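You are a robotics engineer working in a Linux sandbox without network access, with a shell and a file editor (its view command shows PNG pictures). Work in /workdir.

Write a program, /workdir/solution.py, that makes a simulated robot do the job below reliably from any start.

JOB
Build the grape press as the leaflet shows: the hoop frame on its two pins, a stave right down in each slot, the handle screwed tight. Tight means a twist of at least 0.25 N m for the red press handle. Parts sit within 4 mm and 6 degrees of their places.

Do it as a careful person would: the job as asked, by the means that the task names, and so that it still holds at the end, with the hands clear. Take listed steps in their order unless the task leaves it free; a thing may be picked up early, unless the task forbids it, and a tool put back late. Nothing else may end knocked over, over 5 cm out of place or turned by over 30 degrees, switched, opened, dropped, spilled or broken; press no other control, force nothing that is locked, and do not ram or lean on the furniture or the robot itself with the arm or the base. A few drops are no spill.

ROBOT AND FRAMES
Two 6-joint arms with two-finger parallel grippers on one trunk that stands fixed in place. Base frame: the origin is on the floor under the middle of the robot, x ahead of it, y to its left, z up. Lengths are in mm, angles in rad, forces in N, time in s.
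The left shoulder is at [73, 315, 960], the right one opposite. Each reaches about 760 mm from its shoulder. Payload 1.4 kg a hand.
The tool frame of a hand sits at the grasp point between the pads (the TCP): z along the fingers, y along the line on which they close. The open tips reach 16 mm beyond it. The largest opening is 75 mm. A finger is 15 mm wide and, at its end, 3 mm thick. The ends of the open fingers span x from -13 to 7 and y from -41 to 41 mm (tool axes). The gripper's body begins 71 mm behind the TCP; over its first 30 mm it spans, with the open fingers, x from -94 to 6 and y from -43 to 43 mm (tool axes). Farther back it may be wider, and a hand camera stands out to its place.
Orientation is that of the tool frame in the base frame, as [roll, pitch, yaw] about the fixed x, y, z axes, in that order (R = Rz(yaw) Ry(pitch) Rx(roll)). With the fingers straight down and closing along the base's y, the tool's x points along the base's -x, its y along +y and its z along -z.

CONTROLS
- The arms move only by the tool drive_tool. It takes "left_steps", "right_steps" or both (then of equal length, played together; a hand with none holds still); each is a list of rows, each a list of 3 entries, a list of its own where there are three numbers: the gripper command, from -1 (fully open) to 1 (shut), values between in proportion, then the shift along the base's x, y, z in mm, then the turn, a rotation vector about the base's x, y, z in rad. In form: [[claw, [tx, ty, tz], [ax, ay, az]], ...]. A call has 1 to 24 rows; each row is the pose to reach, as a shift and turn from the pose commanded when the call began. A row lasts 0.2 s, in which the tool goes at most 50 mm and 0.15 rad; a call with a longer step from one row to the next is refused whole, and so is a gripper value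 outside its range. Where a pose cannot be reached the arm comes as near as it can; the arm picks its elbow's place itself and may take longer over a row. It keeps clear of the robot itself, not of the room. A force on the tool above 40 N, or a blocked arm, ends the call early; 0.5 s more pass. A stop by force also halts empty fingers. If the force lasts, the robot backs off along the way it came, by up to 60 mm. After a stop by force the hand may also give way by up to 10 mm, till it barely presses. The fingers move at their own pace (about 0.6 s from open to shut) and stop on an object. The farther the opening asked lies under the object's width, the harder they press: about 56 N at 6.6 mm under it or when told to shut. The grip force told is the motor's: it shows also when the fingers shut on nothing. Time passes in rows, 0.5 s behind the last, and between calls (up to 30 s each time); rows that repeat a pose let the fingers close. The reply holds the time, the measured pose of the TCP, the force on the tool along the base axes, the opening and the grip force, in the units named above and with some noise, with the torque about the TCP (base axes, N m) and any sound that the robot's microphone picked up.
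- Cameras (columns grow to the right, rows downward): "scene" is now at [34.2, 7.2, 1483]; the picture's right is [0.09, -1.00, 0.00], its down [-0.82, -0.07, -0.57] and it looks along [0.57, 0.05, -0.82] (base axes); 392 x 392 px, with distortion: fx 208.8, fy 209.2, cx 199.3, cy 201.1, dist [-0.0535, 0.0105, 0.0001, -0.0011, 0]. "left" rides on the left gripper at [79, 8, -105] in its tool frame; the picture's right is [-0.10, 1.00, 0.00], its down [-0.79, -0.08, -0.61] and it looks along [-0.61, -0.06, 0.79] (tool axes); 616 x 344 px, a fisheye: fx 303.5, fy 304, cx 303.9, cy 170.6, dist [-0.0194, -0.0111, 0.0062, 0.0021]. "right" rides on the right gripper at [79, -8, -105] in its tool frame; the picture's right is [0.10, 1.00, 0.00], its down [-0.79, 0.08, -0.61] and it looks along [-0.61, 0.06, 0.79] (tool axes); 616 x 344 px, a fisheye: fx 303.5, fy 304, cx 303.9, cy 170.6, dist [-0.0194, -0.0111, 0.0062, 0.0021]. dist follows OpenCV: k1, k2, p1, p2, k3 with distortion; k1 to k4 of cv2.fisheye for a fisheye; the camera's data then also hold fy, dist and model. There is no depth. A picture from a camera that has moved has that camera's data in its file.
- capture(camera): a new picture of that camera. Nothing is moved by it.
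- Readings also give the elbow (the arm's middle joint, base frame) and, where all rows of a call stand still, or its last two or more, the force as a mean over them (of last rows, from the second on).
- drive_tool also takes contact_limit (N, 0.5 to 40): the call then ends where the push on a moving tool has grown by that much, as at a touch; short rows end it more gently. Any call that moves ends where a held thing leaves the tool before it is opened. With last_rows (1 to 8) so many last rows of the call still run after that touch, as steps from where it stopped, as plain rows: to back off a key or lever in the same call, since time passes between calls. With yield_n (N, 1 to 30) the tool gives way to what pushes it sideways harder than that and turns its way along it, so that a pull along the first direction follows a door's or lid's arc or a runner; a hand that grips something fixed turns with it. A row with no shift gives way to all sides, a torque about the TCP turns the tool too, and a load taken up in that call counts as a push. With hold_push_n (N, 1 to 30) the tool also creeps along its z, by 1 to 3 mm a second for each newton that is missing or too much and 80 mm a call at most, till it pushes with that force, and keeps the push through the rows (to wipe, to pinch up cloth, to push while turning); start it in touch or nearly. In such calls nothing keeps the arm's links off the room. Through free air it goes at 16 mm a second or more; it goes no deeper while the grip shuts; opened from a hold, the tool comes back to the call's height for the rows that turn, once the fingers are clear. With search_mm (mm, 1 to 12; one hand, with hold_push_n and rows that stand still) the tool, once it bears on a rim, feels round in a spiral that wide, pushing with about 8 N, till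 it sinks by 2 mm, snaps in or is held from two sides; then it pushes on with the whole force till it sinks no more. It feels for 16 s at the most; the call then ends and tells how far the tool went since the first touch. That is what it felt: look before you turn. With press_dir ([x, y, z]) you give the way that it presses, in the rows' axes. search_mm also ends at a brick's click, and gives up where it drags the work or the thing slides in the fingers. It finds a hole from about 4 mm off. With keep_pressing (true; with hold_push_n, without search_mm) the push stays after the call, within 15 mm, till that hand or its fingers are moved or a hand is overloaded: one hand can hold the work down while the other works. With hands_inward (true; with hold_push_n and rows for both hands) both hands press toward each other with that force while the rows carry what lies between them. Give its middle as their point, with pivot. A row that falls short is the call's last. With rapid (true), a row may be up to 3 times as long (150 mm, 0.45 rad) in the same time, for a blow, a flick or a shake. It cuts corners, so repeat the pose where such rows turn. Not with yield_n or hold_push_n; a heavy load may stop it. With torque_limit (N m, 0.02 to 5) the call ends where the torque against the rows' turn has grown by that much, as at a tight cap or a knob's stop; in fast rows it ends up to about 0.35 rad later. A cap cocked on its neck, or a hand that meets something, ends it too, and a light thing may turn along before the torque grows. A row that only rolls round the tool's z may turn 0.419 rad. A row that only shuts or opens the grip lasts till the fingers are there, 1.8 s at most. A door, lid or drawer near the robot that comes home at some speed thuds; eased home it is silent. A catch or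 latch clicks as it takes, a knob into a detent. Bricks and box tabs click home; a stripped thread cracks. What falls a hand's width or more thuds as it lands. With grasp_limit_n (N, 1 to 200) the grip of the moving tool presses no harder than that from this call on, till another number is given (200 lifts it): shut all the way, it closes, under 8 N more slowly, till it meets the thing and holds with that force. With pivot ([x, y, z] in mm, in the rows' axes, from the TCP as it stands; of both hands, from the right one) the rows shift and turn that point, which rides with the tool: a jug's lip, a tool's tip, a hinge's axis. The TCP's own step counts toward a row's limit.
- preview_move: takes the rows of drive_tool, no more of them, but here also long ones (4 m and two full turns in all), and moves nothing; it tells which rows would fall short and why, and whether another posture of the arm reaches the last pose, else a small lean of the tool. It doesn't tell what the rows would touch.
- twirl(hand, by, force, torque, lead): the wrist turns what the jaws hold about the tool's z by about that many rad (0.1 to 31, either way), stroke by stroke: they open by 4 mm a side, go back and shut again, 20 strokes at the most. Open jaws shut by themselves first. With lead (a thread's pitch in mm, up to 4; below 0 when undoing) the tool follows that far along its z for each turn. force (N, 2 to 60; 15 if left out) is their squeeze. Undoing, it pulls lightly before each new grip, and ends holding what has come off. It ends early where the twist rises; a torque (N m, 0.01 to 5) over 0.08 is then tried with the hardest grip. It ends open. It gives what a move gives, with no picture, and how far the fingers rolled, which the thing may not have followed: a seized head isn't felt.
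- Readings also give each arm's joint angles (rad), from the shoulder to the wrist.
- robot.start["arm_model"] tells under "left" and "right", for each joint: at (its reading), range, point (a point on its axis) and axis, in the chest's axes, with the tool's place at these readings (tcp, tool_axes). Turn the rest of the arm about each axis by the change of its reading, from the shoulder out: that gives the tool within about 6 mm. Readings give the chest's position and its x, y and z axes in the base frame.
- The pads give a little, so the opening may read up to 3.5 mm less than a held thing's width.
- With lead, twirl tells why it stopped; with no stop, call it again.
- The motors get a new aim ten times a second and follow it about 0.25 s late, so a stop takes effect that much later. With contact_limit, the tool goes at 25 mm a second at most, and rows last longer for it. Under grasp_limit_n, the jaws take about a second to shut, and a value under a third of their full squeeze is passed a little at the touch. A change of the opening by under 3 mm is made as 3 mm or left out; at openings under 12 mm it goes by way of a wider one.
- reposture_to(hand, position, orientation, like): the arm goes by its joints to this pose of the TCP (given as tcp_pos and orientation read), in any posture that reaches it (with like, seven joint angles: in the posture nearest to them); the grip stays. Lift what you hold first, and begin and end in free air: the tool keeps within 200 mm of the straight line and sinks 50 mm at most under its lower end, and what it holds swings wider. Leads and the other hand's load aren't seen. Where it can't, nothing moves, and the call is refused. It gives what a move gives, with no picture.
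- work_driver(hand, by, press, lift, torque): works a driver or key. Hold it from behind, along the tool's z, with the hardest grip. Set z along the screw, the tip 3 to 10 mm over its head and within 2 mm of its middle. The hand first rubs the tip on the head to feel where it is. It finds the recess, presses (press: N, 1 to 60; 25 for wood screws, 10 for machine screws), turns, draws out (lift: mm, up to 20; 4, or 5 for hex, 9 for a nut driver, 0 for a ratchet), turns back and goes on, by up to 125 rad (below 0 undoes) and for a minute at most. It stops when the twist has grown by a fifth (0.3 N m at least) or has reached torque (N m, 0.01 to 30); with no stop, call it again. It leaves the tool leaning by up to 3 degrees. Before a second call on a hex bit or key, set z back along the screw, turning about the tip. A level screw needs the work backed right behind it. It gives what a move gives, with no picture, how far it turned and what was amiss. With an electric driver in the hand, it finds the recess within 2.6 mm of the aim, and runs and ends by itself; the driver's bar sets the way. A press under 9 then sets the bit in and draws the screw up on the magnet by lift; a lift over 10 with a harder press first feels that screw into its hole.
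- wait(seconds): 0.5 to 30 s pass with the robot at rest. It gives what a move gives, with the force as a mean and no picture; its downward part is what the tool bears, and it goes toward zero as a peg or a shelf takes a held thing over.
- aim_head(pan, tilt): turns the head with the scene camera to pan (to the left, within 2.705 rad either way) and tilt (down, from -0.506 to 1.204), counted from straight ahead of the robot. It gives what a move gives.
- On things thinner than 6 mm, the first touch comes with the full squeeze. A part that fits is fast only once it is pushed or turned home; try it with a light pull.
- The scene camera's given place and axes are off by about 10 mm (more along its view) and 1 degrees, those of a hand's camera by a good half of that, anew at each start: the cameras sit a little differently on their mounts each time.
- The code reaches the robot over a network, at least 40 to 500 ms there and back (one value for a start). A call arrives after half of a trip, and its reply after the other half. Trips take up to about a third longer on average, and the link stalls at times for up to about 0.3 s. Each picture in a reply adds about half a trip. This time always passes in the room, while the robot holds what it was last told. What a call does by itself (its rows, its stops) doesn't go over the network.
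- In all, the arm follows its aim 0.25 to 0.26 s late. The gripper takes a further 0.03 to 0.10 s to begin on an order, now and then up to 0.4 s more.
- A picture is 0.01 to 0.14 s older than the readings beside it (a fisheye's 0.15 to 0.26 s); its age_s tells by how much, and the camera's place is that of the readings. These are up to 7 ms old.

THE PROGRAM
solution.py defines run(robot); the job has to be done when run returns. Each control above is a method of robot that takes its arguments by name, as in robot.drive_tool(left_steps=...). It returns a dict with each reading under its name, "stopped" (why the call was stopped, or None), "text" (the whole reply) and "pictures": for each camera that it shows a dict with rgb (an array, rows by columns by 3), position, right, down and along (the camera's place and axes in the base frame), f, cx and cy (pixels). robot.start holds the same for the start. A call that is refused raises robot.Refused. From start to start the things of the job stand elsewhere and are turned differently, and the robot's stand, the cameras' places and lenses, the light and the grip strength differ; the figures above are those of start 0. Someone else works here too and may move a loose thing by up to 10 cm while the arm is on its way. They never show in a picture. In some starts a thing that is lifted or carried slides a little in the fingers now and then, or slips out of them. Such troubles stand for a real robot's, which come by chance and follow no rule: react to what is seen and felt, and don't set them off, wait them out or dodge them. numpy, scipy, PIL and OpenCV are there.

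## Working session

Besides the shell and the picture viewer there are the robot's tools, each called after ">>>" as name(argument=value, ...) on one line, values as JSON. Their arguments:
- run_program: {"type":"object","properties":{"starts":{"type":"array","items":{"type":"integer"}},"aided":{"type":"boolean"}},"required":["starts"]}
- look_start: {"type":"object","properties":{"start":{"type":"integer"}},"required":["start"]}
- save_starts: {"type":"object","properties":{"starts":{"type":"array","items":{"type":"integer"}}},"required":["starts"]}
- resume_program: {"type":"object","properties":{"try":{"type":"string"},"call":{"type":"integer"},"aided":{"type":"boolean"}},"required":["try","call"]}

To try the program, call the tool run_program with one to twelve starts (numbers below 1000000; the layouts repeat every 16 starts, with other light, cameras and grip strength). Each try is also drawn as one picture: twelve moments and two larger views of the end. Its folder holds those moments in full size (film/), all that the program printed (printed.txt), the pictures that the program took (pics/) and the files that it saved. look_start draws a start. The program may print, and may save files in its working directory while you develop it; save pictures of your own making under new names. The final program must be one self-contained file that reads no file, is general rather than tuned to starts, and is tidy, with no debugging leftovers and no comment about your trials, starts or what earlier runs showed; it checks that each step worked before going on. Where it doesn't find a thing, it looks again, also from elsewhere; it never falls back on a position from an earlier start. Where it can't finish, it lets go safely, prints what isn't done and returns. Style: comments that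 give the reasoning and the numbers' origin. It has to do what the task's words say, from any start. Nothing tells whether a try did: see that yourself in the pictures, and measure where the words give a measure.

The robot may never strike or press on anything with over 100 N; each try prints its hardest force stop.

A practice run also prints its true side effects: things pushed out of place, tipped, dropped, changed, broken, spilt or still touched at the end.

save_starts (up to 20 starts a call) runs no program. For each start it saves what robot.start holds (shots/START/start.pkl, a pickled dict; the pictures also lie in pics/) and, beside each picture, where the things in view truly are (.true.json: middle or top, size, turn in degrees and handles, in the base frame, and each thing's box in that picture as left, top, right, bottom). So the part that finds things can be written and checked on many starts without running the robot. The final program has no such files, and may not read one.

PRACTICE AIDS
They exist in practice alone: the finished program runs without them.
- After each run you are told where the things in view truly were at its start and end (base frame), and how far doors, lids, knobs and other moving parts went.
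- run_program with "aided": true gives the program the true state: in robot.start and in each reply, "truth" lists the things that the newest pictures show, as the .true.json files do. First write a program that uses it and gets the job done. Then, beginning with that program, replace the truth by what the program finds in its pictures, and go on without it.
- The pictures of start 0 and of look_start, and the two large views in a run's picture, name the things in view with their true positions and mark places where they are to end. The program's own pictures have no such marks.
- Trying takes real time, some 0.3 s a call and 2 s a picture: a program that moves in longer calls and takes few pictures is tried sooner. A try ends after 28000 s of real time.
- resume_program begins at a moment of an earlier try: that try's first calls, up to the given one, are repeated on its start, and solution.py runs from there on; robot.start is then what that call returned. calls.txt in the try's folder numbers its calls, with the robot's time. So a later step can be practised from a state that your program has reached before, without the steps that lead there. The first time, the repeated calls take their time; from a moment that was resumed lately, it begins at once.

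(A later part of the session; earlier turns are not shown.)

```bash
cd /workdir; cat src/d_arm.py src/f_plan.py; cat dev/dry.py
```

```text
# ----------------------------------------------------------------------------------------------
# An arm: what its readings mean, and how to move it truly
# ----------------------------------------------------------------------------------------------

STIFFNESS = np.array([80e3, 80e3, 80e3, 10e3, 10e3, 10e3])  # N mm per rad of a joint's lag, from lag against force
# By how much friction holds each joint behind its command, turning backward and forward, as measured at rest.
LAGS = np.array([[-3.0, -13.0, -9.0, -1.0, -5.5, -5.0], [4.0, 11.5, 2.5, 4.5, 4.5, 3.0]]) * 1e-3
RUN_UP = np.array([10.0, 0.0, 0.0, 0.0, 9.0, 9.0]) * 1e-3  # more than the backlash of the joints that bear no weight
# An arm's errors, sized from comparing its readings with its camera: the six joints' zeros; the sag of three joints;
# two links' lengths and the sideways offset; a step at the tool; a step at the shoulder; and a rest that is local.
REST_ERROR = np.array([0.5, 0.5, 0.5, 2e-3, 2e-3, 2e-3])
ERROR_SIZE = np.r_[0.01, 0.02, 0.02, 0.055, 0.025, 0.035, 0.01, 0.01, 0.01, 3.0, 3.0, 3.0,
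                   1.0, 1.0, 3.0, 6e-3, 6e-3, 1e-3, 12.0, 6.0, 7.0, 8e-3, 8e-3, 1e-3, REST_ERROR]
NO_WRENCH = np.zeros(6)


class Setback(Exception):
    """A step did not work; it can be tried again."""


def wrench_of(force, lever=(0.0, 0.0, 0.0)):
    """The wrench of a force that acts lever away from the TCP."""
    return np.r_[force, np.cross(lever, force)]


def true_pose(side, q, errors):
    upper, fore, hand = np.sin(np.cumsum(q[1:4]) - [0.0, FOREARM_BEND, 0.0])
    q = q + errors[:6]
    q[1:4] += errors[6:9] * [0.6 * upper + 0.4 * fore, fore, hand]  # sag grows with the weight's lever
    elbow, wrist, T = links(side, q)
    shoulder = ARM_AXIS[side] + rot_z(q[0]) @ SHOULDER
    T[:3, 3] += errors[9:12] @ [(elbow - shoulder) / UPPER_ARM, (wrist - elbow) / FOREARM, toward(q[0] + np.pi / 2)]
    T = shifted(T @ moved(np.eye(4), errors[12:18]), -shoulder)
    return moved(shifted(moved(np.eye(4), errors[18:24]) @ T, shoulder), errors[24:])


class Arm(Placed):
    """T is the tool's true pose as far as it is known. Paths are lists of joint angles, one for each row."""

    def __init__(self, robot, side, on_reply):
        self.robot, self.side, self.on_reply = robot, side, on_reply
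        self.axis, self.errors = ARM_AXIS[side], np.zeros(len(ERROR_SIZE))
        self.parent, self.step, self.lags, self.turned = None, np.zeros(6), LAGS.copy(), np.zeros(6)
        self.load, self.claw, self.q = None, -1.0, None
        self.hand = Body('hand', hand_shape(OPEN), np.eye(4))
        self.hand.parent = self
        self.read(robot.start)
        self.forget()

    def read(self, reply):
        turn = Rotation.from_euler('xyz', reply[self.side + '_orientation']).as_matrix()
        self.q = joints_for(self.side, pose(turn, reply[self.side + '_tcp_pos']))
        self.posture, self.width = list(reply[self.side + '_joint angles']), reply[self.side + '_grip_width']
        self.local, self.hand.shape = self.pose_at(self.q), hand_shape(round(self.width * 2) / 2)

    def distance(self, points):
        """From the arm's upright axis."""
        return np.linalg.norm(np.asarray(points)[..., :2] - self.axis[:2], axis=-1)

    def pose_at(self, q):
        return true_pose(self.side, q, self.errors)

    def slopes(self):
        return slopes(lambda errors: true_pose(self.side, self.q, errors), self.errors)

    def correct(self, change):
        self.errors = self.errors + change
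        self.local = self.pose_at(self.q)

    def solve(self, T, rounds=3):
        """The joint readings at which the tool truly has the pose T."""
        told = T
        for _ in range(rounds):
            q = joints_for(self.side, told)
            told = T @ inv(self.pose_at(q)) @ forward(self.side, q)
        return joints_for(self.side, told)

    def forget(self):
        """Rows count from the pose last commanded, which is unknown at first, after a stop and after a push by force."""
        self.aim, self.led, self.commanded, self.in_step = self.q, self.q, forward(self.side, self.q), False

    def resync(self):
        """Makes the commanded pose known again, if need be: it becomes the present one, which also ends any push."""
        if not self.in_step:
            self.forget()
            turn = Rotation.from_matrix(self.commanded[:3, :3]).as_euler('xyz')
            with contextlib.suppress(self.robot.Refused):
                self.on_reply(self.robot.reposture_to(hand=self.side, position=self.commanded[:3, 3].tolist(),
                                                      orientation=turn.tolist(), like=self.posture))
                self.in_step = True

    def drive(self, steps, **options):
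        """Plays rows of shift and turn with the present grip."""
        rows = [[self.claw, step[:3].tolist(), step[3:].tolist()] for step in steps]
        try:
            reply = self.robot.drive_tool(**{self.side + '_steps': rows}, **options)
        except self.robot.Refused as refusal:
            raise Setback(f'a move of the {self.side} arm was refused: {refusal}') from refusal
        self.on_reply(reply)
        if reply['stopped'] or options:
            self.forget()
        if reply['stopped']:
            raise Setback(f'the {self.side} arm stopped: {reply["stopped"]}')

    def send(self, poses):
        """Plays commanded poses, with more rows between them where a step would be too long."""
        rows, last = [], self.commanded
        for T in poses:
            step = step_between(last, T)
            n = int(max(np.linalg.norm(step[:3]) / 48.0, np.linalg.norm(step[3:]) / 0.145)) + 1
            rows += [moved(last, step * (k + 1) / n) for k in range(n)]
            last = T
        for part in np.array_split(np.array(rows), (len(rows) + 23) // 24):
            self.drive([step_between(self.commanded, T) for T in part])
            self.commanded = part[-1]

    def lead(self, q, wrench):
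        """How far the joints' commands must lead for the tool to exert the wrench and bear its load."""
        if self.load is not None:
            lever = self.pose_at(q)[:3, :3] @ apply(self.load.local, self.load.shape.box.mean(0))
            wrench = wrench + wrench_of(WEIGHTS[self.load.kind] * UP, lever)
        return slopes(lambda angles: forward(self.side, angles), q).T @ wrench / STIFFNESS if wrench.any() else 0.0

    def follow(self, path, wrench=NO_WRENCH, hold=1):
        """Goes along the path, each joint led by its lag. The wrench may be one for each row."""
        poses = []
        for q, exerted in zip(path, np.broadcast_to(wrench, (len(path), 6))):
            led = q + self.lead(q, exerted)
            change, self.aim, self.led = led - self.led, q, led
            back = (change * self.turned < 0.0) & (np.abs(change) > 6e-4)
            self.turned = np.where(back, change, self.turned + np.copysign(change, self.turned))  # since it last reversed
            lag = np.where(self.turned < 0.0, *self.lags)
            lag[1] *= 0.1 + 0.9 * self.distance(forward(self.side, q)[:3, 3]) / 480.0  # grows with the load
            poses.append(forward(self.side, led + lag))
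        self.send(poses + poses[-1:] * hold)

    def learn_lags(self):
        """To be called at rest in free air. The joints stick and slip, so one miss counts only in part."""
        ran = np.abs(self.turned) > np.where(RUN_UP > 0.0, 0.005, 0.05)
        miss = self.aim - self.q
        miss[1:4] -= miss[2] * np.array([-0.5, 1.0, -0.5])  # noise in the readings, where it hardly moves the tool
        self.lags[(self.turned >= 0.0).astype(int), np.arange(6)] += 0.25 * ran * np.clip(miss, -0.006, 0.006)
        self.lags = np.clip(self.lags, LAGS - 0.005, LAGS + 0.005)

    def insist(self, most=3.0):
        """Brings the tool to the height aimed at, against a sticking shoulder or with up to most N on what is under it."""
        force, give = 0.0, np.sum(slopes(lambda q: forward(self.side, q), self.aim)[2] ** 2 / STIFFNESS)  # mm a newton
        while abs(self.shortfall()[2]) > 1.8 and abs(force) < most:
            force += np.sign(force or self.shortfall()[2]) * np.clip(abs(self.shortfall()[2]) / give, 0.6, most - abs(force) + 0.01)
            self.follow([self.aim], wrench_of(force * UP), hold=0)
            if force * self.shortfall()[2] < 0.0:
                break

    def shortfall(self):
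        return self.pose_at(self.aim)[:3, 3] - self.at

    def line(self, T, pace):
        """The path straight from the pose aimed at to T, at up to pace mm a row."""
        start = self.pose_at(self.aim)
        step = step_between(start, T)
        n = int(max(np.linalg.norm(step[:3]), 300.0 * np.linalg.norm(step[3:])) / pace) + 1
        return [self.solve(moved(start, step * (k + 1) / n)) for k in range(n)]

    def slide(self, by, pace=12.0, insist=0.0):
        """Shifts the tool straight; returns by how much it falls short, as a vector."""
        self.follow(self.line(shifted(self.pose_at(self.aim), by), pace))
        self.insist(insist)
        return self.shortfall()

    def settle(self, T, path=(), rounds=4):
        """Comes to rest at T in free air, ready to go straight down from there.

        The three sideways joints always come from the same side, so their backlash repeats. Sinking leaves
        them as they are, so the run-up is repeated till they stand right."""
        q = self.solve(T)
        for _ in range(rounds):
            self.follow([*path] + [q - share * RUN_UP for share in (1.0, 1.0, 0.6, 0.3, 0.0)])
            if np.linalg.norm(T[:3, 3] - self.at) > 30.0:
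                self.in_step = False
                raise Setback(f'the {self.side} arm did not get to its place')
            self.learn_lags()
            path, miss = (), step_between(self.pose_at(np.where(RUN_UP > 0.0, self.q, q)), T)
            if np.linalg.norm(miss[:3]) < 0.8 and np.linalg.norm(miss[3:]) < 0.006:
                break
        if self.shortfall()[2] > 3.0:
            self.insist()

    def rise(self, height):
        """Goes straight up by the height, or as far as the joints allow."""
        path = self.line(shifted(self.pose_at(self.aim), height * UP), 15.0)
        self.follow([self.aim, *itertools.takewhile(lambda q: leeway(q) > min(leeway(self.aim) - 0.01, 0.02), path)])

    def aim_grip(self, width):
        """Sets the opening for the rows to come; 0 holds with the full force."""
        self.claw = float(np.clip(1.0 - 2.0 * width / OPEN, -1.0, 1.0))

    def open_to(self, width):
        self.aim_grip(width)
        self.send([self.commanded] * 2)


# ----------------------------------------------------------------------------------------------
# Choosing a grip
# ----------------------------------------------------------------------------------------------

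# A way to hold a part: the fingers' heading and the pinched spot in the part's frame, the height of the
# fingertips' lowest corner, the part's width there, and the opening with which to come and go.
Hold = namedtuple('Hold', 'heading x y tips width opening')
HOLDS = {'strainer': [Hold(0.0, 0.0, 0.0, 7.0, 31.6, 50.0)],
         'board': [Hold(0.0, 0.0, 0.0, 18.5, 40.0, 58.0)],
         'block': [Hold(0.0, x, 0.0, 5.0, 34.0, 48.0) for x in (0.0, -24.0)],
         'collar': [Hold(0.0, 0.0, 0.0, 8.0, 36.8, 56.0)],
         'handle': [Hold(heading, 0.0, 0.0, 7.0, 31.0, 47.0) for heading in (0.0, -0.45, 0.45)],
         'stave': [Hold(0.0, 0.0, 0.0, 98.0, STAVE_THICKNESS, 20.0), Hold(np.pi / 2, 0.0, 0.0, 98.0, STAVE_WIDTH, 35.0)],
         # The frame is taken by a side of its upper hoop, but not where a post thickens it.
         'frame': [Hold(angle + way * np.pi / 2, *(SLOT_AT * toward(angle)[:2]), 63.0, 16.0, 28.0)
                   for angle in np.radians([30, 60, 120, 150]) for way in (-1, 1)]}
# The base is only slid, by a side of its spout or by its wall.
WALLS = ([Hold(np.pi / 2, side * SPOUT_SIDE, -126.0, PAN_FLOOR + 3.0, 3.0, 18.0) for side in (-1, 1)]
         + [Hold(angle + way * np.pi / 2, *((PAN_RADIUS - 2.0) * toward(angle)[:2]), PAN_FLOOR + 3.0, 4.0, 20.0)
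            for angle in np.radians(np.arange(-70, 251, 10)) for way in (-1, 1)])
ANY_WAY, BOTH_WAYS = yaws(12, 360), yaws(180, 360)
ALIKE = {'strainer': ANY_WAY, 'board': ANY_WAY, 'collar': ANY_WAY,  # the turns that leave a part looking the same
         'block': BOTH_WAYS, 'handle': BOTH_WAYS, 'stave': BOTH_WAYS, 'frame': BOTH_WAYS}
# For dragging a part: the radius and the height of its flat top, and those of its hub.
PLATES = {'strainer': (56.0, 3.4), 'board': (56.0, 15.4)}
HUBS = {'strainer': (15.8, 22.0), 'board': (20.0, 30.0), 'collar': (15.6, 22.0), 'handle': (HANDLE_HUB, 25.7)}
TILTS = np.radians([0, 10, 18, 25, 31, 37, 42, 47, 52, 57, 62, 67])

# A part's place: its pose on a parent (None for the table); the height over it at which the part is still in
# free air; the greatest height from which it may be let go; the turns that are equally right; and by how much
# the fingers may open there.
Place = namedtuple('Place', 'parent local entry slack turns play', defaults=[OPEN])
Grip = namedtuple('Grip', 'arm hold G turn place_turn')  # G is the tool's pose in the part's frame


def pose_of(place):
    return place.local if place.parent is None else place.parent.T @ place.local


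def tool_on(hold, tilt, sideways=0.0):
    R = rot_z(hold.heading) @ rot_x(sideways) @ tool_axes(0.0, tilt)
    return pose(R, [hold.x, hold.y, hold.tips - (R @ (TIPS - PINCH))[2]] - R @ PINCH)


def tips_at(point, heading, tilt, roll=0.0):
    R = tool_axes(heading, tilt) @ rot_z(roll)
    return pose(R, point - R @ (TIPS * [np.cos(roll), 1.0, 1.0]))


def awkwardness(arm, poses):
    """How badly the worst of the poses suits the arm; infinite if one is out of reach."""
    worst = 0.0
    for T in poses:
        if leeway(joints_for(arm.side, T)) < -0.25:
            return np.inf
        q = arm.solve(T, 2)
        if leeway(q) < 0.02:
            return np.inf
        worst = max(worst, 1.2 * ramp(leeway(q), 0.4, 0.0) ** 2 + 0.25 * q[4] ** 2 + 0.08 * q[5] ** 2)
    return worst


def best_turn(room, T, turns, G, lifts, opening):
    """Of the equivalent turns, the one at which the hand does best at all the lifts over the pose: (cost, turn)."""
    options = []
    for turn in turns:
        poses = [shifted(spun(T, turn) @ G, lift * UP) for lift in lifts]
        options.append((awkwardness(room.arm, poses), turn, poses))
    best = (np.inf, 0.0)
    for cost, turn, poses in sorted(options, key=lambda option: option[0]):
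        if cost < best[0]:
            gap = min(room.gap(T, opening) for T in poses)
            if gap > 1.0:
                best = min(best, (cost + 0.8 * ramp(gap, 6.0, 1.0), turn))
    return best


def choose_grip(world, arms, part, place, where=None):
    """The best Grip for taking the part (at where, if not where it is) and for putting it in its place; or None.
    Without a place, taking it is enough."""
    best, least = None, np.inf
    rise = [STAVE_LENGTH + 5.0] * (part.kind == 'stave')  # a stave must go straight up till it is over the others
    for arm in arms:
        room = Room(world, arm, ignore=[part, *world.arms])  # the other arm will have made way
        for tilt, hold in itertools.product(TILTS if rise else TILTS[:-2], HOLDS[part.kind]):
            # Leaning fingers reach farther, but their camera sees less of what is under them. A little lean is best.
            G, cost = tool_on(hold, tilt), 1.5 * (tilt - 0.2) ** 2 + 0.01 * abs(hold.x) * (part.kind == 'block')
            turn = place_turn = 0.0
            if cost < least:
                more, turn = best_turn(room, part.T if where is None else where, ALIKE[part.kind], G, (0.0, 25.0, 55.0, *rise), hold.opening)
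                cost += more
            if cost < least and place is not None:
                lifts = (place.slack, (place.slack + place.entry) / 2, place.entry, *rise)
                more, place_turn = best_turn(room, pose_of(place), place.turns, G, lifts, hold.opening)
                cost += more
            if cost < least:
                best, least = Grip(arm, hold, G, turn, place_turn), cost
    return best


def choose_touch(world, options, width, ignore=()):
    """The best way to put the fingertips on something. Each option is a cost, the tool's pose at the touch, and
    the shift that it is to make from there. Returns the arm, the pose and the shift; or None."""
    best, least = None, np.inf
    for arm in world.arms:
        room = Room(world, arm, ignore=[*ignore, *world.arms])
        for cost, T, shift in sorted(options, key=lambda option: option[0]):
            poses = [T, shifted(T, 20.0 * UP), shifted(T, 45.0 * UP), shifted(T, shift / 2), shifted(T, shift)]
            cost += awkwardness(arm, poses) if cost < least else 0.0
            if cost < least:
                gap = min(room.gap(P, width) for P in poses[:3])
                if gap > 1.5 and cost + 0.8 * ramp(gap, 6.0, 1.5) < least:
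                    best, least = (arm, T, shift), cost + 0.8 * ramp(gap, 6.0, 1.5)
    return best


def drag_poses(part, outward, shift):
    """Poses of shut fingers, with their costs, from which they can draw a part along by the shift.

    Up to a tilt of 42 degrees their pads meet its top and hold there. Beyond that they slide, and must reach
    over an edge instead; with the hand rolled on its side they reach the farthest."""
    heading, spots, hooks = bearing(-shift), [], []
    if part.kind == 'block':
        # Drawn by one end, a block also swings into line with the arm.
        spots = [(0.04 * abs(y), apply(part.T, [x, y, 18.0])) for x in (-38.0, 38.0) for y in (-9.0, 0.0, 9.0)]
        across = abs(np.sin(heading - part.yaw))
        hooks = [apply(part.T, [x, 0.0, 12.0]) + (17.0 / across + 11.0) * toward(heading) for x in (-28.0, 28.0) if across > 0.87]
    else:
        hooks = [part.at + (HUBS[part.kind][0] + 11.0) * toward(heading) + (HUBS[part.kind][1] - 6.0) * UP]
    if part.kind in PLATES:
        radius, z = PLATES[part.kind]
        spots = [(cost, part.at - (radius - inset) * toward(outward) + z * UP) for cost, inset in ((0.0, 18.0), (0.3, 12.0), (0.7, 8.0))]
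    return ([(cost + 0.5 * tilt - 0.01 * (point - part.at) @ unit(shift), tips_at(point, outward + swing, tilt))
             for cost, point in spots for swing in (0.0, -0.35, 0.35) for tilt in TILTS[3:7]]
            + [(0.8 + tilt + abs(swing) - 0.01 * (point - part.at) @ toward(outward + np.pi), tips_at(point, heading + swing, tilt, roll))
               for point in hooks for swing in (0.0, -0.25, 0.25) for tilt in TILTS[4:] for roll in (0.0, -np.pi / 2, np.pi / 2)])


def in_the_way(world, body, shifts):
    """For each other thing on the table, whether the body would hit it when slid by each of the shifts."""
    hits = {}
    for other in world.standing():
        if other is not body:
            touching = other.footprint()[:, None] - body.footprint()  # the shifts at which the two overlap
            gaps = -depth_in(touching, np.linspace(0.0, 1.0, 9)[:, None, None] * shifts)
            hits[other] = gaps.min(0) < min(12.0, gaps[0, 0] - 0.5)
    return hits
# dry run: perfect arms, no vision. python dev/dry.py layouts...
import sys; sys.path.insert(0,'/workdir/dev')
import off; from off import *
G=off.__dict__
exec('KEY='+open('/workdir/dev/v.py').read().split('KEY=')[1])
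LAY=pickle.load(open('/workdir/dev/lay.pkl','rb'))
def truth(s):
    tr={}
    for f in glob.glob(f'/workdir/shots/{s}/pics/*.true.json'):
        j=json.load(open(f)); j=j if isinstance(j,list) else j.get('things',j)
        for t in j: tr[(t['name'],tuple(np.round(t['centre'][:2])))]=t
    return truth_poses(list(tr.values()))
OUT=[]
def send(self,poses):
    self.commanded=poses[-1]; self.q=self.aim; self.local=self.pose_at(self.q)
    if leeway(self.q)<-0.02: OUT.append('LIMIT%s'%np.round(self.q,2))
    if self.load is None: self.width=(1-self.claw)*37.5
    self.hand.shape=hand_shape(round(self.width*2)/2)
Arm.send=send; Arm.resync=lambda s:None; Arm.settle=off._settle; Arm.follow=off._follow; G['choose_touch']=off._touch; Arm.slide=off._slide
def open_to(self,w):
    self.aim_grip(w); self.width=w or (4 if abs(self.width-19)<.1 else G.get('LAST').hold.width)
Arm.open_to=open_to
def cg(*a,**k):
    g=off._choose(*a,**k); G['LAST']=g or G.get('LAST'); return g
G['choose_grip']=cg
World.look=lambda s,arm,*x,**k:(s.sure.update(s.bodies),list(s.bodies))
def drive(self,steps,**o):
    self.aim=self.q=self.solve(shifted(self.T,np.array(o['press_dir'])*4*len(steps))); self.local=self.pose_at(self.q)
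Arm.drive=drive; Job.crank_angle=off._ca
def wrapm(cls,name,fmt):
    f=getattr(cls,name)
    def g(self,*a,**k):
        r=f(self,*a,**k); t=fmt(self,r,*a)
        if t: OUT.append(t)
        return r
    setattr(cls,name,g)
tl=lambda T:np.degrees(np.arccos(-T[2,2]))
wrapm(Hands,'take',lambda s,g,p,pl:g and '%s%s%.0f/%.2f%s'%(p.kind[:2],g.arm.side[0].upper(),tl(g.G),leeway(g.arm.q),'>T' if pl.parent is None else ''))
wrapm(Hands,'enter',lambda s,r,g,pl,d:'(%.2f)'%leeway(g.arm.q))
wrapm(Hands,'touch',lambda s,r,p,*a:r and '[%s %s t%.0f roll%.0f lw%.2f %s]'%(p.kind,r[0].side[0].upper(),tl(r[0].T),np.degrees(r[0].q[5]),leeway(r[0].q),np.round(r[1][:2])))
def dry(s,jit=None):
    class R: start=pickle.load(open(f'/workdir/shots/{s}/start.pkl','rb')); Refused=KeyError
    job=Job(R); w=job.world; P=truth(s)
    rack=[Body(k,SHAPES[k],T) for k,T in P if k=='rack'][0]; w.put(rack,rack.T,None,np.eye(6))
    for k,T in P:
        if k not in('rack','stave'): w.put(Body(k,SHAPES[k],T),T,None,np.eye(6))
    for T in POCKETS: w.put(Body('stave',SHAPES['stave'],T),rack.T@T,rack,np.eye(6))
    b=w.one('base'); job.back=b.at@toward(w.ahead)+20
    if s in LAY and s!=9:
        job.top=np.concatenate([hull(LAY[s]['table'])]+[x.footprint() for x in w.standing()]); T=[T for k,T in LAY[s]['bodies'] if k=='handle'][0]
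    else:
        F=upright(*b.at[:2],0,np.radians(-45) if s==9 else 0); job.top=apply(F,np.c_[rectangle(300,620,85),np.zeros(4)])[:,:2]
        h=Body('handle',SHAPES['handle'],upright(0,0,740)); sp=job.free_places(h)[:,:2]; sp=sp[np.argmin(np.linalg.norm(sp-apply(F,[-120,-400,0])[:2],axis=1))]; T=upright(*sp,740,s)
    w.put(Body('handle',SHAPES['handle'],T),T,None,np.eye(6))
    if jit: jit(job)
    for a in job.arms:
        a.aim=a.q=joints_for(a.side,pose(DOWN,a.axis+[150,0,1050])); a.local=a.pose_at(a.q); a.forget()
    for a in job.arms: job.park(a)
    t=time.time(); OUT.clear()
    for name,step,args in job.steps()[1:]:
        try:
            if name in('running the handle down','tightening'):
                arm,a,ti=job.engage(); job.disengage(arm,ti); OUT.append('crank%s%.0f'%(arm.side[0].upper(),np.degrees(ti)))
            else: step(*args)
            if name=='base': OUT.append('L%.0f R%.0f |'%tuple(a.distance(b.at) for a in job.arms))
        except Setback as e:
            OUT.append('!!%s: %s!!'%(name,e)); break
    print(s,'%.0fs'%(time.time()-t),' '.join(OUT).replace(' (','('),flush=True)
    return job
if __name__=='__main__':
    for s in sys.argv[1:]: dry(int(s))
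```

```bash
cd /workdir; cat src/e_world.py
```

```text
# ----------------------------------------------------------------------------------------------
# What is where
# ----------------------------------------------------------------------------------------------

class Filter:
    """One Kalman filter over the errors of everything that is placed. A picture measures one thing against another."""

    def __init__(self):
        self.P, self.slots = np.zeros((0, 0)), {}

    def reset(self, member, covariance):
        """Gives a member a fresh doubt about its place on its parent."""
        if member not in self.slots:
            self.slots[member] = slice(len(self.P), len(self.P) + len(covariance))
            self.P = block_diag(self.P, covariance)
        slot = self.slots[member]
        self.P[slot, :] = self.P[:, slot] = 0.0
        self.P[slot, slot] = covariance

    def widen(self, member, covariance):
        self.P[self.slots[member], self.slots[member]] += covariance

    def own_doubt(self, member):
        return self.P[self.slots[member], self.slots[member]]

    def relative(self, body, other):
        """The steps of the body against the other per unit of each error, and their covariance."""
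        H = np.zeros((6, len(self.P)))
        for sign, member in ((1.0, body), (-1.0, other)):
            while member is not None:
                if member in self.slots:
                    lever = np.eye(6)
                    lever[:3, 3:] = np.cross(np.eye(3), body.at - member.at).T
                    H[:, self.slots[member]] += sign * lever @ member.slopes()
                member = member.parent
        return H, H @ self.P @ H.T + doubt(0.15, 0.15, 0.05, 0.05)

    def absorb(self, H, before, step, after):
        """Takes in a measured step that has narrowed the covariance from before to after."""
        gain = np.linalg.solve(before, H @ self.P).T
        self.P = self.P - gain @ (before - after) @ gain.T
        self.P = (self.P + self.P.T) / 2
        change = gain @ step
        for member, slot in self.slots.items():
            member.correct(change[slot])

    def drift(self, arm, kept):
        """An arm's local error is partly another after it has moved."""
        rest = slice(self.slots[arm].stop - 6, self.slots[arm].stop)
        self.P[rest, :] *= kept
        self.P[:, rest] *= kept
        self.P[rest, rest] += np.diag((1.0 - kept ** 2) * REST_ERROR ** 2)
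        arm.correct(np.r_[np.zeros(len(ERROR_SIZE) - 6), (kept - 1.0) * arm.errors[-6:]])


LOOSE = ('base', 'rack', 'frame', 'board', 'strainer', 'block', 'block', 'block', 'collar', 'handle')  # large ones first
SMALL = ('strainer', 'board', 'block', 'collar', 'handle')


class World:
    """The two arms, their cameras and the parts."""

    def __init__(self, robot):
        self.robot, self.filter, self.bodies, self.eyes, self.teal = robot, Filter(), [], {}, {}
        self.arms = [Arm(robot, side, self.note) for side in ARM_AXIS]
        self.ahead = robot.start['head pan, tilt'][0]  # the head starts out facing the job
        self.tops, self.top_view = {'table': np.zeros((0, 2)), 'teal': np.zeros((0, 2))}, None
        self.sure, self.ghosts = set(), []  # bodies that a hand's camera has confirmed, and ones it has disproved
        self.unturned = set()  # bodies whose features have yet to tell their yaw
        for arm in self.arms:
            self.filter.reset(arm, np.diag(ERROR_SIZE ** 2))
            # Large as the single errors are, they leave the tool within some millimetres of its reading.
            H, before = self.filter.relative(arm, None)
            self.filter.absorb(H, before, np.zeros(6), np.linalg.inv(np.linalg.inv(before) + np.linalg.inv(doubt(7.0, 7.0, 90, 90))))

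    def note(self, reply):
        for arm in self.arms:
            before = arm.q
            arm.read(reply)
            way = np.linalg.norm(arm.q - before)
            if way > 0.003:
                self.filter.drift(arm, 0.9 * np.exp(-way / 0.8))

    def all(self, kind):
        return [body for body in self.bodies if body.kind == kind]

    def one(self, kind):
        return self.all(kind)[0]

    def put(self, body, T, parent, covariance):
        """Notes a body's new place."""
        if body not in self.bodies:
            self.bodies.append(body)
        body.place(T, parent)
        self.filter.reset(body, covariance)
        self.sure.discard(body)

    def forget(self, body):
        self.bodies = [other for other in self.bodies if not other.rides_on(body)]

    def screens(self):
        return self.bodies + [arm.hand for arm in self.arms]

    def capture(self, arm=None):
        """A picture from an arm's camera, or from the head's."""
        name = arm.side if arm else 'scene'
        reply = self.robot.capture(camera=name)
        view = View(reply['pictures'][name], self.teal.get(name))
        self.teal.setdefault(name, view.teal)
        told = inv(forward(name, arm.q)) @ view.given if arm else view.given
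        if name not in self.eyes:
            self.eyes[name] = Placed()
            self.eyes[name].place(arm.T @ told if arm else told, arm)
            self.filter.reset(self.eyes[name], doubt(4.0, 4.0, 0.4, 0.4) if arm else doubt(10.0, 14.0, 0.9, 0.9))
        view.place(self.eyes[name].T, self.eyes[name])
        return view

    def try_fit(self, view, group):
        """The share of a rigid group's edges that can be matched, and what the filter would learn from that."""
        H, before = self.filter.relative(group[0], view)
        match, after = track(view, group, self.screens(), before)
        step, group[0].step = group[0].step, np.zeros(6)
        return match * (sum(body.seen for body in group) >= 15), (H, before, step, after)

    def loosen(self, body, view):
        """Allows for a mishap: a load that slid or swung between the pads, a thing nudged, an arm off its model."""
        if body.parent in self.arms and body.kind == 'stave':  # it points at the camera, which cannot tell a swing
            self.filter.widen(body, block_diag(16.0 * np.outer(body.local[:3, 2], body.local[:3, 2]), np.zeros((3, 3))))
        elif body.parent in self.arms:
            self.filter.widen(body, carried(np.diag([4.0, 0.3, 4.0, 0.02, 0.14, 0.02]) ** 2, body.local[:3, 3] - PINCH))
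        else:
            self.filter.widen(body, doubt(3.0, 0.0, 0.0, 1.5) if body.parent is None else doubt(1.0, 3.0, 1.5, 4.0))
            if body.parent is None and view.parent.parent is not None:
                self.filter.widen(view.parent.parent, block_diag(np.zeros((len(ERROR_SIZE) - 6,) * 2), doubt(2.5, 1.5, 0.2, 0.2)))

    def measure(self, view, group):
        """Fits a rigid group and, if enough of its edges match, learns from it. Returns whether they did.
        A good fit matches 0.55 to 1 of them, a chance one about 0.3."""
        match, lesson = self.try_fit(view, group)
        if match < 0.85 and group[0] in self.filter.slots:
            kept = self.filter.P.copy()
            self.loosen(group[0], view)
            looser = self.try_fit(view, group)
            if looser[0] > max(match, 0.4) + 0.06:
                match, lesson = looser
            else:
                self.filter.P = kept
        if match > 0.4:
            self.filter.absorb(*lesson)
        return match > 0.4

    def group(self, body):
        """The body, and what rides on it at a well-known place."""
        riders = [other for other in self.bodies if other is not body and other.rides_on(body)]
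        return [body] + [other for other in riders if np.trace(self.filter.own_doubt(other)[:3, :3]) < 12.0]

    def share_in_sight(self, view, body):
        """The share of its edge points in sight; or that of one of its riders, if more."""
        return max(len(visible_edges(view, part, self.screens())[0]) / len(part.shape.edges_from(apply(inv(part.T), view.at))[0])
                   for part in self.group(body)[:4])

    def look(self, arm, *singles, hanging=0.0):
        """Takes a picture and learns from all that stands near on the table, then from each of the singles, which
        may hang that far over their places. What has moved is sought round about. Returns the view and what was seen."""
        view, seen = self.capture(arm), []
        if arm and arm.width > OPEN - 1.0:  # open fingers show how the camera sits on its mount
            self.measure(view, [arm.hand])
        near = [body for body in self.standing()
                if (arm is None or np.linalg.norm(body.at - view.at) < 620.0) and self.share_in_sight(view, body) > 0.12]
        missed = []
        for body in sorted(near, key=lambda body: -body.shape.box[1, 0] / np.linalg.norm(body.at - view.at)):
            (seen if self.measure(view, [b for b in self.group(body) if b is body or b not in singles]) else missed).append(body)
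        seen += [body for body in missed if self.share_in_sight(view, body) > 0.25 and self.locate(view, body, body.at, 130.0)]
        for body in singles:
            if body.parent is not None:
                self.find_height(view, body, hanging)
                if (self.orient(view, body) if body in self.unturned else self.measure(view, [body])) and body.seen >= 35:
                    seen.append(body)
            elif body in self.unturned and body in seen and not self.orient(view, body):
                seen.remove(body)
        if arm:
            self.sure.update(body for body in seen if body in singles or (body.match > 0.55 and self.share_in_sight(view, body) > 0.3))
        return view, seen

    def find_height(self, view, body, most):
        """Lifts a body, by up to most, if it fits clearly better there. Upright edges alone would fit at any height."""
        home, lifts, matches = body.T, np.arange(0.0, most, 6.0), []
        for lift in lifts:
            body.place(shifted(home, lift * UP), body.parent)
            matches.append(self.try_fit(view, [body])[0] * (lift == 0.0 or body.seen >= 50))
        better = len(lifts) and max(matches) > max(matches[0] + 0.1, 0.7)
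        body.place(shifted(home, lifts[np.argmax(matches)] * UP) if better else home, body.parent)

    def locate(self, view, body, middle, radius):
        """Seeks a body on the table by its colour, checks the likely places by their edges, and takes the best."""
        riders = [other for other in self.bodies if other is not body and other.rides_on(body)]
        screens = [other for other in self.screens() if not other.rides_on(body)]
        former, best, merit = body.T, None, 0.0
        rough = doubt(9.0, 1.5, 0.4, 7.0)
        shape = SHAPES['full rack'] if body.kind == 'rack' and len(riders) > 8 else body.shape
        for score, T in find(view, shape, screens + self.ghosts * (not view.fisheye), middle, radius, self.table()):
            body.place(T)
            search(view, [body] + riders, screens + [body] + riders, doubt(16.0, 1.5, 0.4, 8.0) if len(body.shape.points) > 200 else rough)
            match = track(view, [body] + riders, screens + [body] + riders, rough / 9.0)[0]
            if match > (0.6 if view.fisheye and body.kind in SMALL else 0.45) and score * match > max(merit, 0.2):
                best, merit = upright(*body.at[:2], TABLE_Z, body.yaw), score * match
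        body.place(former)
        if best is None:
            return False
        self.put(body, best, None, doubt(12.0, 0.2, 0.05, 6.0))
        H, before = self.filter.relative(body, view)
        self.filter.absorb(H, before, np.zeros(6), np.linalg.inv(np.linalg.inv(before) + np.linalg.inv(doubt(3.0, 6.0, 90, 90))))
        self.measure(view, [body] + riders)
        if body.kind in ('base', 'frame'):
            self.unturned.add(body)
        return True

    def orient(self, view, body):
        """Tries a body's features at every yaw. If one stands out, the body is turned to it. Returns whether it was."""
        shape, former, yaws_found, merits = SHAPES[body.kind + ' features'], body.T, [], []
        slight = doubt(0.7, 0.3, 0.1, 0.4 * np.degrees(shape.turns[1]))
        for turn in shape.turns:
            body.place(spun(former, turn), body.parent)
            features = Body('features', shape, body.T)
            contrast = search(view, [features], self.screens(), slight, tries=60)
            if contrast > 0.1:
                fit(view, [features], self.screens(), slight, 2.0)
            yaws_found.append(features.yaw)
            merits.append(contrast * features.match * ramp(features.seen, 0.0, 25.0))
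        best = np.argmax(merits)
        others = np.abs(wrap(shape.turns - shape.turns[best], shape.turns[-1] + shape.turns[1])) > 0.3
        if merits[best] < 0.15 + 1.5 * np.max(merits * others):  # in plain sight they give about 0.5, at a wrong yaw under 0.1
            body.place(former, body.parent)
            return False
        body.place(spun(former, yaws_found[best] - bearing(former[:3, 0])), body.parent)
        self.filter.reset(body, doubt(4.0, 0.2, 0.05, 3.0) if body.parent is None else doubt(0.5, 2.5, 0.7, 3.0))
        self.unturned.discard(body)
        return self.measure(view, self.group(body))

    def survey_view(self):
        """A picture from the head's camera. It adds to two outlines: of all that may be the table top, and of what surely is."""
        view = self.top_view = self.capture()
        for stuff, known in self.tops.items():
            plain = cv2.morphologyEx((view.stuff[stuff] > 0.6).astype(np.uint8), cv2.MORPH_OPEN, np.ones((3, 3)))
            _, labels, sizes, _ = cv2.connectedComponentsWithStats(cv2.dilate(plain, np.ones((2, 2))))
            self.tops[stuff] = hull(np.r_[known, np.argwhere((labels == 1 + np.argmax(sizes[1:, cv2.CC_STAT_AREA])) & (plain > 0))[:, ::-1]])
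        return view

    def table(self, surely=False):
        """The table top's outline, by the head camera's place as it is now known."""
        return self.top_view.on_level(self.tops['teal' if surely else 'table'], TABLE_Z)

    def standing(self):
        return [body for body in self.bodies if body.parent is None]

    def missing(self):
        return list((Counter(LOOSE) - Counter(body.kind for body in self.bodies)).elements())

    def discover(self, view):
        """Seeks all that hasn't been found yet."""
        for kind in self.missing():
            middle = self.one('base').at if self.all('base') else 550.0 * toward(self.ahead)
            body = Body(kind, SHAPES[kind], np.eye(4))
            staves = [Body('stave', SHAPES['stave'], pocket, body) for pocket in POCKETS if kind == 'rack']
            self.bodies += staves
            if self.locate(view, body, middle, 640.0):
                for stave in staves:
                    self.put(stave, stave.T, body, doubt(0.8, 0.3, 1.0, 2.0))
            else:
                self.forget(body)


# ----------------------------------------------------------------------------------------------
# Keeping clear
# ----------------------------------------------------------------------------------------------

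def eased(rows):
    """Shares of a way that takes so many rows at full pace. It ends slowly, for the arm trails and would cut corners."""
    return 0.5 - 0.5 * np.cos(np.linspace(0.0, np.pi, int(1.3 * rows) + 3 if rows > 1e-4 else 0)[1:])


class Room:
    """What stands in an arm's way at this moment."""
    AMPLE = 25.0  # gaps are told up to this

    def __init__(self, world, arm, ignore=()):
        self.arm = arm
        self.things = [body for body in world.screens() if not any(body.rides_on(other) for other in (arm, *ignore))]
        self.backs = [inv(body.T) for body in self.things]
        self.middles = np.array([body.middle for body in self.things])
        self.radii = np.array([np.linalg.norm(np.ptp(body.shape.box, axis=0)) / 2 for body in self.things])

    def gap(self, T, width, load=None):
        """The least gap around the hand at the pose T, around a load that it holds, and around the forearm."""
        spheres = hand_spheres(round(width))
        if load is not None:
            points = apply(load.local, load.shape.points[::2])
            spheres = np.r_[spheres, np.c_[points, np.zeros(len(points))]]
        forearm = np.linspace(*links(self.arm.side, joints_for(self.arm.side, T))[:2], 9)
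        return min(self.gap_around(apply(T, spheres[:, :3]), spheres[:, 3]), self.gap_around(forearm, np.full(9, 50.0)))

    def gap_around(self, P, radii):
        gap = min(self.AMPLE, np.min(P[:, 2] - radii) - TABLE_Z)
        low, high = (P - radii[:, None]).min(0), (P + radii[:, None]).max(0)
        apart = np.linalg.norm(self.middles - np.clip(self.middles, low, high), axis=1) - self.radii
        for k in np.flatnonzero(apart < gap):
            shape, local = self.things[k].shape, apply(self.backs[k], P)
            near = np.max(np.maximum(shape.box[0] - local, local - shape.box[1]), 1) - radii < gap
            if near.any():
                gap = min(gap, np.min(shape.distance(local[near]) - radii[near]))
        return gap

    def raised(self, q, level):
        """The joints with the tool lifted to the level, and drawn in as far as that needs."""
        T = forward(self.arm.side, q)
        if T[2, 3] >= level:
            return q
        for inward in np.arange(0.0, 200.0, 10.0):
            up = joints_for(self.arm.side, shifted(T, (level - T[2, 3]) * UP - inward * toward(q[0])))
            if up[2] > LOWEST[2] + 0.05:
                break
        return np.clip(up, LOWEST, HIGHEST)

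    def route(self, goal, width, pace=35.0):
        """A clear path to the goal's joints: up, across by the joints at the lowest level that is free, and down."""
        arm = self.arm
        ends = [arm.pose_at(q) for q in (arm.aim, goal)]
        tight = [min(0.6 * gap, gap) - 1.5 for gap in (self.gap(T, width, arm.load) for T in ends)]
        low = [forward(arm.side, q)[2, 3] for q in (arm.aim, goal)]
        for margin, level in itertools.product((1.0, 0.4), TABLE_Z + np.array([0.0, 100.0, 150.0, 200.0, 240.0, 280.0, 320.0, 360.0])):
            start, end = self.raised(arm.aim, level), self.raised(goal, level)
            far = np.linalg.norm(step_between(forward(arm.side, start), forward(arm.side, end))[:3])
            path = ([self.raised(arm.aim, z) for z in low[0] + (level - low[0]) * eased((level - low[0]) / pace)]
                    + [start + (end - start) * share for share in eased(max(far / pace, np.abs(end - start).max() / 0.11))]
                    + [self.raised(goal, z) for z in level + (low[1] - level) * eased((level - low[1]) / pace)])
            between = [(a + b) / 2 for a, b in zip(path, path[1:])]
            for T in map(arm.pose_at, path[::-1] + between):
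                # Near the ends, and straight over them, the gap may be somewhat smaller than it is there.
                away = [np.linalg.norm((T[:3, 3] - end[:3, 3]) * [0.2, 0.2, 0.01]) for end in ends]
                if self.gap(T, width, arm.load) < min(margin * 18.0, *np.add(tight, away) - 3.0 * (1.0 - margin)):
                    break
            else:
                return path
        raise Setback(f'no clear way for the {arm.side} arm')
```

```bash
cd /workdir; cat dev/hooks.py dev/off.py dev/l.sh; time python dev/dry.py 1
```

```text
# ================= development hooks (not part of the final program) =================
import pickle, time, os, sys, traceback, io
np.set_printoptions(precision=1, suppress=True, linewidth=200)
DEV = dict(fits=[], n=0, robot=None, calls=0, truth=None, clock=0.0, log=open('log.txt', 'w'))
def say(*a):
    print('%6.1f c%d' % (DEV['clock'], DEV['calls']), *a, file=DEV['log'], flush=True)
_print = print
def print(*a, **k):
    if 'file' not in k: say('PRINT', *a)
    _print(*a, **k)
class Spy:
    def __init__(s, robot): s.r = robot; s.start = robot.start; s.Refused = robot.Refused
    def __getattr__(s, name):
        f = getattr(s.r, name)
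        def g(**k):
            r = f(**k); DEV['calls'] += 1; DEV['clock'] = r.get('clock', DEV['clock']); DEV['reply'] = r if 'left_force' in r else DEV.get('reply')
            if r.get('truth'): DEV['truth'] = r['truth']
            if name == 'capture':
                pic = dict(r['pictures'][k['camera']]); DEV['pic'] = pic
            if r.get('stopped') or 'sound' in r or 'heard' in r.get('text', ''): say('REPLY', name, str(r.get('stopped'))[:60], [(r[s + '_tcp_pos'], r[s + '_force']) for s in ('left', 'right') if s + '_steps' in k], {k: v for k, v in r.items() if 'sound' in k or 'heard' in k}, [l for l in r['text'].split('\n') if 'heard' in l or 'sound' in l])
            return r
        return g
def dev_draw(view, bodies, screens, s=2):
    im = cv2.resize(view.rgb[:, :, ::-1], None, fx=s, fy=s, interpolation=cv2.INTER_CUBIC); im = (255 * (im / 255.) ** .75).astype(np.uint8)
    for b in bodies:
        P, _ = visible_edges(view, b, screens)
        for u in view.project(apply(b.T, P)): cv2.circle(im, (int(((u[0] + .5) * s - .5) * 16), int(((u[1] + .5) * s - .5) * 16)), 14, (0, 255, 0) if b.match > 0.45 else (255, 0, 255), -1, cv2.LINE_AA, 4)
    return np.ascontiguousarray(im[::-1, ::-1]) if view.fisheye else im
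class Pick(pickle.Pickler):
    def persistent_id(s, o):
        if isinstance(o, Spy): return 'robot'
        if isinstance(o, Shape):
            return next(('shape ' + k for k, v in SHAPES.items() if v is o), 'hand')
        if isinstance(o, type) and globals().get(o.__name__) is o and o.__module__ == World.__module__: return 'class ' + o.__name__
        if isinstance(o, np.ndarray) and o.size > 100000: return 'none'
class Unpick(pickle.Unpickler):
    def persistent_load(s, k):
        if k == 'robot': return DEV['robot']
        if k == 'hand': return hand_shape(OPEN)
        if k == 'none': return None
        return SHAPES[k[6:]] if k.startswith('shape') else globals()[k[6:]]
def dump(o, fn):
    with open(fn, 'wb') as f: Pick(f).dump(o)
_look, _measure, _settle, _slide, _choose, _open = World.look, World.measure, Arm.settle, Arm.slide, choose_grip, Arm.open_to
def look(self, arm, *singles, **k):
    DEV['n'] += 1; DEV['m'] = []
    view, seen = _look(self, arm, *singles, **k)
    os.makedirs('ov', exist_ok=True)
    cv2.imwrite('ov/%03d.jpg' % DEV['n'], dev_draw(view, self.bodies, self.screens()))
    say('look', DEV['n'], arm.side if arm else 'scene', ' '.join(DEV['m']))
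    return view, seen
_try = World.try_fit
def try_fit(self, view, group):
    r = _try(self, view, group); DEV['fits'].append((r[0], sum(x.seen for x in group), [(x.seen, x.match) for x in group])); return r
World.try_fit = try_fit
def measure(self, view, group, *a, **k):
    DEV['fits'] = []; b = group[0]; T0 = inv(view.T) @ b.T; ok = _measure(self, view, group, *a, **k); s = step_between(view.T @ T0, b.T)
    f = DEV['fits']; wide = int(len(f) > 1 and f[1][0] > max(f[0][0], .4) + .06)
    for x, c in zip(group, f[wide][2]): x.seen, x.match = c
    DEV.setdefault('m', []).append('%s%s:%s%.2f/%d(%.1f,%.1f)' % ('' if ok else '!', b.kind[:4].replace('hand', b.kind[:5]), '%.2f>>' % f[0][0] if wide else '', f[wide][0], f[wide][1], np.linalg.norm(s[:3]), np.degrees(np.linalg.norm(s[3:]))))
    return ok
def settle(self, T, *a, **k):
    c = DEV['calls']; _settle(self, T, *a, **k); s = step_between(self.T, T)
    say('  settle', self.side, DEV['calls'] - c, 'at', self.at, 'miss', s[:3], s[3:] * 1e3, 'lag', (self.aim - self.q) * 1e3)
def slide(self, by, *a, **k):
    r = _slide(self, by, *a, **k); say('  slide', np.array(by), 'short', r, 'F', DEV['reply'][self.side + '_force'], 'lag', (self.aim - self.q) * 1e3); return r
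def open_to(self, w):
    _open(self, w); say('  grip', w, '->', self.width, 'at', self.at)
def choose_grip(world, arms, part, place, *a, **k):
    t = time.process_time(); g = _choose(world, arms, part, place, *a, **k)
    if g and not a and not k: say('grip', part.kind, g.arm.side, 'hold', np.array(g.hold), 'tilt %.0f' % np.degrees(np.arccos(-g.G[2, 2])), 'turns %.0f %.0f' % (np.degrees(g.turn), np.degrees(g.place_turn)), '%.1fs' % (time.process_time() - t))
    return g
World.look, World.measure, Arm.settle, Arm.slide, Arm.open_to = look, measure, settle, slide, open_to
_misfit = misfit
def misfit(part, place):
    r = _misfit(part, place); say('MISFIT', part.kind, 'high %.1f tilt %.1f turn %.1f' % (r[0], np.degrees(r[1]), np.degrees(r[2])), 'xy', (part.local - place.local)[:2, 3]); return r
_follow = Arm.follow
def follow(self, path, wrench=NO_WRENCH, hold=1):
    _follow(self, path, wrench, hold)
    if np.abs(np.asarray(wrench).reshape(-1, 6)[-1, :3]).max() > 3.1: say('  push', np.asarray(wrench).reshape(-1, 6)[-1, :3], 'at', self.at, 'short', self.shortfall(), 'F', DEV['reply'][self.side + '_force'])
Arm.follow = follow
_touch = choose_touch
def choose_touch(*a, **k):
    r = _touch(*a, **k); say('touch', r and (r[0].side, r[1][:3, 3], 'tilt %.0f' % np.degrees(np.arccos(-r[1][2, 2])), r[2])); return r
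_locate = World.locate
def locate(self, view, body, middle, radius):
    p = body.at.copy(); r = _locate(self, view, body, middle, radius); say('  locate', body.kind, r, p[:2], '->', body.at[:2], 'yaw %.0f' % np.degrees(body.yaw)); return r
World.locate = locate
_orient = World.orient
def orient(self, view, body):
    y, t = body.yaw, time.process_time(); M = []; global ramp
    r = _orient(self, view, body); say('  orient', body.kind, r, '%.0f -> %.0f' % (np.degrees(y), np.degrees(body.yaw)), DEV.get('merits'), '%.1fs' % (time.process_time() - t)); return r
World.orient = orient
_drive = Arm.drive
def drive(self, steps, **o):
    _drive(self, steps, **o)
    if o: say('  HP', len(steps), self.at, 'tilt %.0f' % np.degrees(np.arccos(-self.T[2, 2])), 'w', self.width, DEV['reply'][self.side + '_force'])
Arm.drive = drive
_ca = Job.crank_angle
def crank_angle(self, arm):
    a = _ca(self, arm); s = apply(arm.T, CRANK) - self.base.at
    if DEV.get('ca') != DEV['calls']: DEV['ca'] = DEV['calls']; say('  crank %.0f lag %.0f r %.0f z %.1f' % (np.degrees(a), np.degrees(wrap(a - bearing(apply(arm.pose_at(arm.aim), CRANK) - self.base.at))), np.hypot(*s[:2]), s[2] - HANDLE_ARM_Z), DEV['reply'][arm.side + '_force'])
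    return a
Job.crank_angle = crank_angle
def dev_start(robot, resume=None):
    DEV['robot'] = Spy(robot)
    if resume is None: return Job(DEV['robot']), 0
    with open(resume, 'rb') as f: job, k, DEV['calls'], DEV['n'] = Unpick(f).load()
    job.world.note(robot.start)
    if not hasattr(job.world, 'unturned'): job.world.unturned = set(); job.__dict__.pop('base', None)
    if not hasattr(job.world, 'sure'): job.world.sure, job.world.ghosts, job.grip = set(job.world.bodies), [], None; k += (k > 7) + (k > 19)
    return job, k
def dev_run(robot, resume=None, last=99, skip=(), then=None):
    job, first = dev_start(robot, resume)
    try:
        for k, (name, step, arguments) in enumerate(job.steps()):
            if first <= k <= last and k not in skip:
                dump((job, k, DEV['calls'], DEV['n']), 'ck%02d.pkl' % k); say('=====', k, name)
                if not job.attempt(name, step, arguments): job.withdraw(); raise RuntimeError('gave up ' + name)
        if last >= first: dump((job, min(last, k) + 1, DEV['calls'], DEV['n']), 'ck%02d.pkl' % (min(last, k) + 1)); say('===== end')
        if then: then(job)
        elif last > 30: job.withdraw(); print('The press is built.')
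    except Exception:
        say(traceback.format_exc()); _print(traceback.format_exc()[-200:]); dump((job, k, DEV['calls'], DEV['n']), 'fail.pkl'); say('===== FAIL')
        for c in ('left', 'right', 'scene'): robot.capture(camera=c)
# offline: from off import *; job,k = load('runs/018_start7/ck08.pkl')
import os, sys, glob, pickle
os.chdir('/tmp')
_src = ''.join(open(f).read() for f in sorted(glob.glob('/workdir/src/*.py'))) + open('/workdir/dev/hooks.py').read()
exec(compile(_src, 'solution.py', 'exec'), globals())
print = _print
class Fake:
    start = {}; Refused = Exception
def load(fn):
    DEV['robot'] = Spy(Fake())
    with open('/workdir/' + fn, 'rb') as f: job, k, _, _ = Unpick(f).load()
    for a in job.arms: a.hand.shape = hand_shape(round(a.width * 2) / 2)
    return job, k
import json
def pic_of(f):
    d = json.load(open(f)); d['rgb'] = cv2.imread(f[:-4] + 'png')[:, :, ::-1]; return d
def view_at(job, f, mounts={}):
    """sets the arm to the picture's reading and returns the view"""
    w = job.world; name = f.split('_')[-1][:-5]; v = View(pic_of(f), w.teal.get(name))
    if name != 'scene':
        a = [a for a in job.arms if a.side == name][0]; s = 1 if name == 'left' else -1
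        R = np.c_[[-0.10 * s, 1, 0], [-0.79, -0.08 * s, -0.61], [-0.61, -0.06 * s, 0.79]]; u, _, vt = np.linalg.svd(R)
        a.q = joints_for(name, v.given @ inv(mounts.get(name, pose(u @ vt, [79, 8 * s, -105])))); a.local = a.pose_at(a.q)
    v.place(w.eyes[name].T, w.eyes[name]); return v
#!/bin/bash
# dev/l.sh RUN_START from to [pattern] [n]: compact log of steps from..to
awk -v a="===== $2 " -v b="===== $3 " 'index($0,a){p=1} index($0,b){p=0} p' /workdir/runs/$1/log.txt | grep -E "${4:-.}" | sed -E 's/ +/ /g; s/ lag .*//; s/\[ /[/g; s/ \]/]/g' | cut -c1-${W:-170} | head -${5:-40}
1 12s [base L t9 roll89 lw0.49 [-120.   36.]] [base L t9 roll76 lw0.72 [-60.  24.]] L534 R660 | [strainer R t57 roll101 lw0.18 [-32. -38.]] stR52/0.41(0.36) boR52/0.46(0.31) blR18/0.57>T(0.43) blL47/1.26(0.27) blL31/0.35(0.61) [block R t31 roll3 lw0.43 [-60. -45.]] [block R t25 roll-4 lw0.84 [-75.   0.]] blL47/0.70(0.27) !!frame: no grip gets a frame to its place!!
real	0m12.767s
user	0m12.491s
sys	0m0.316s
```

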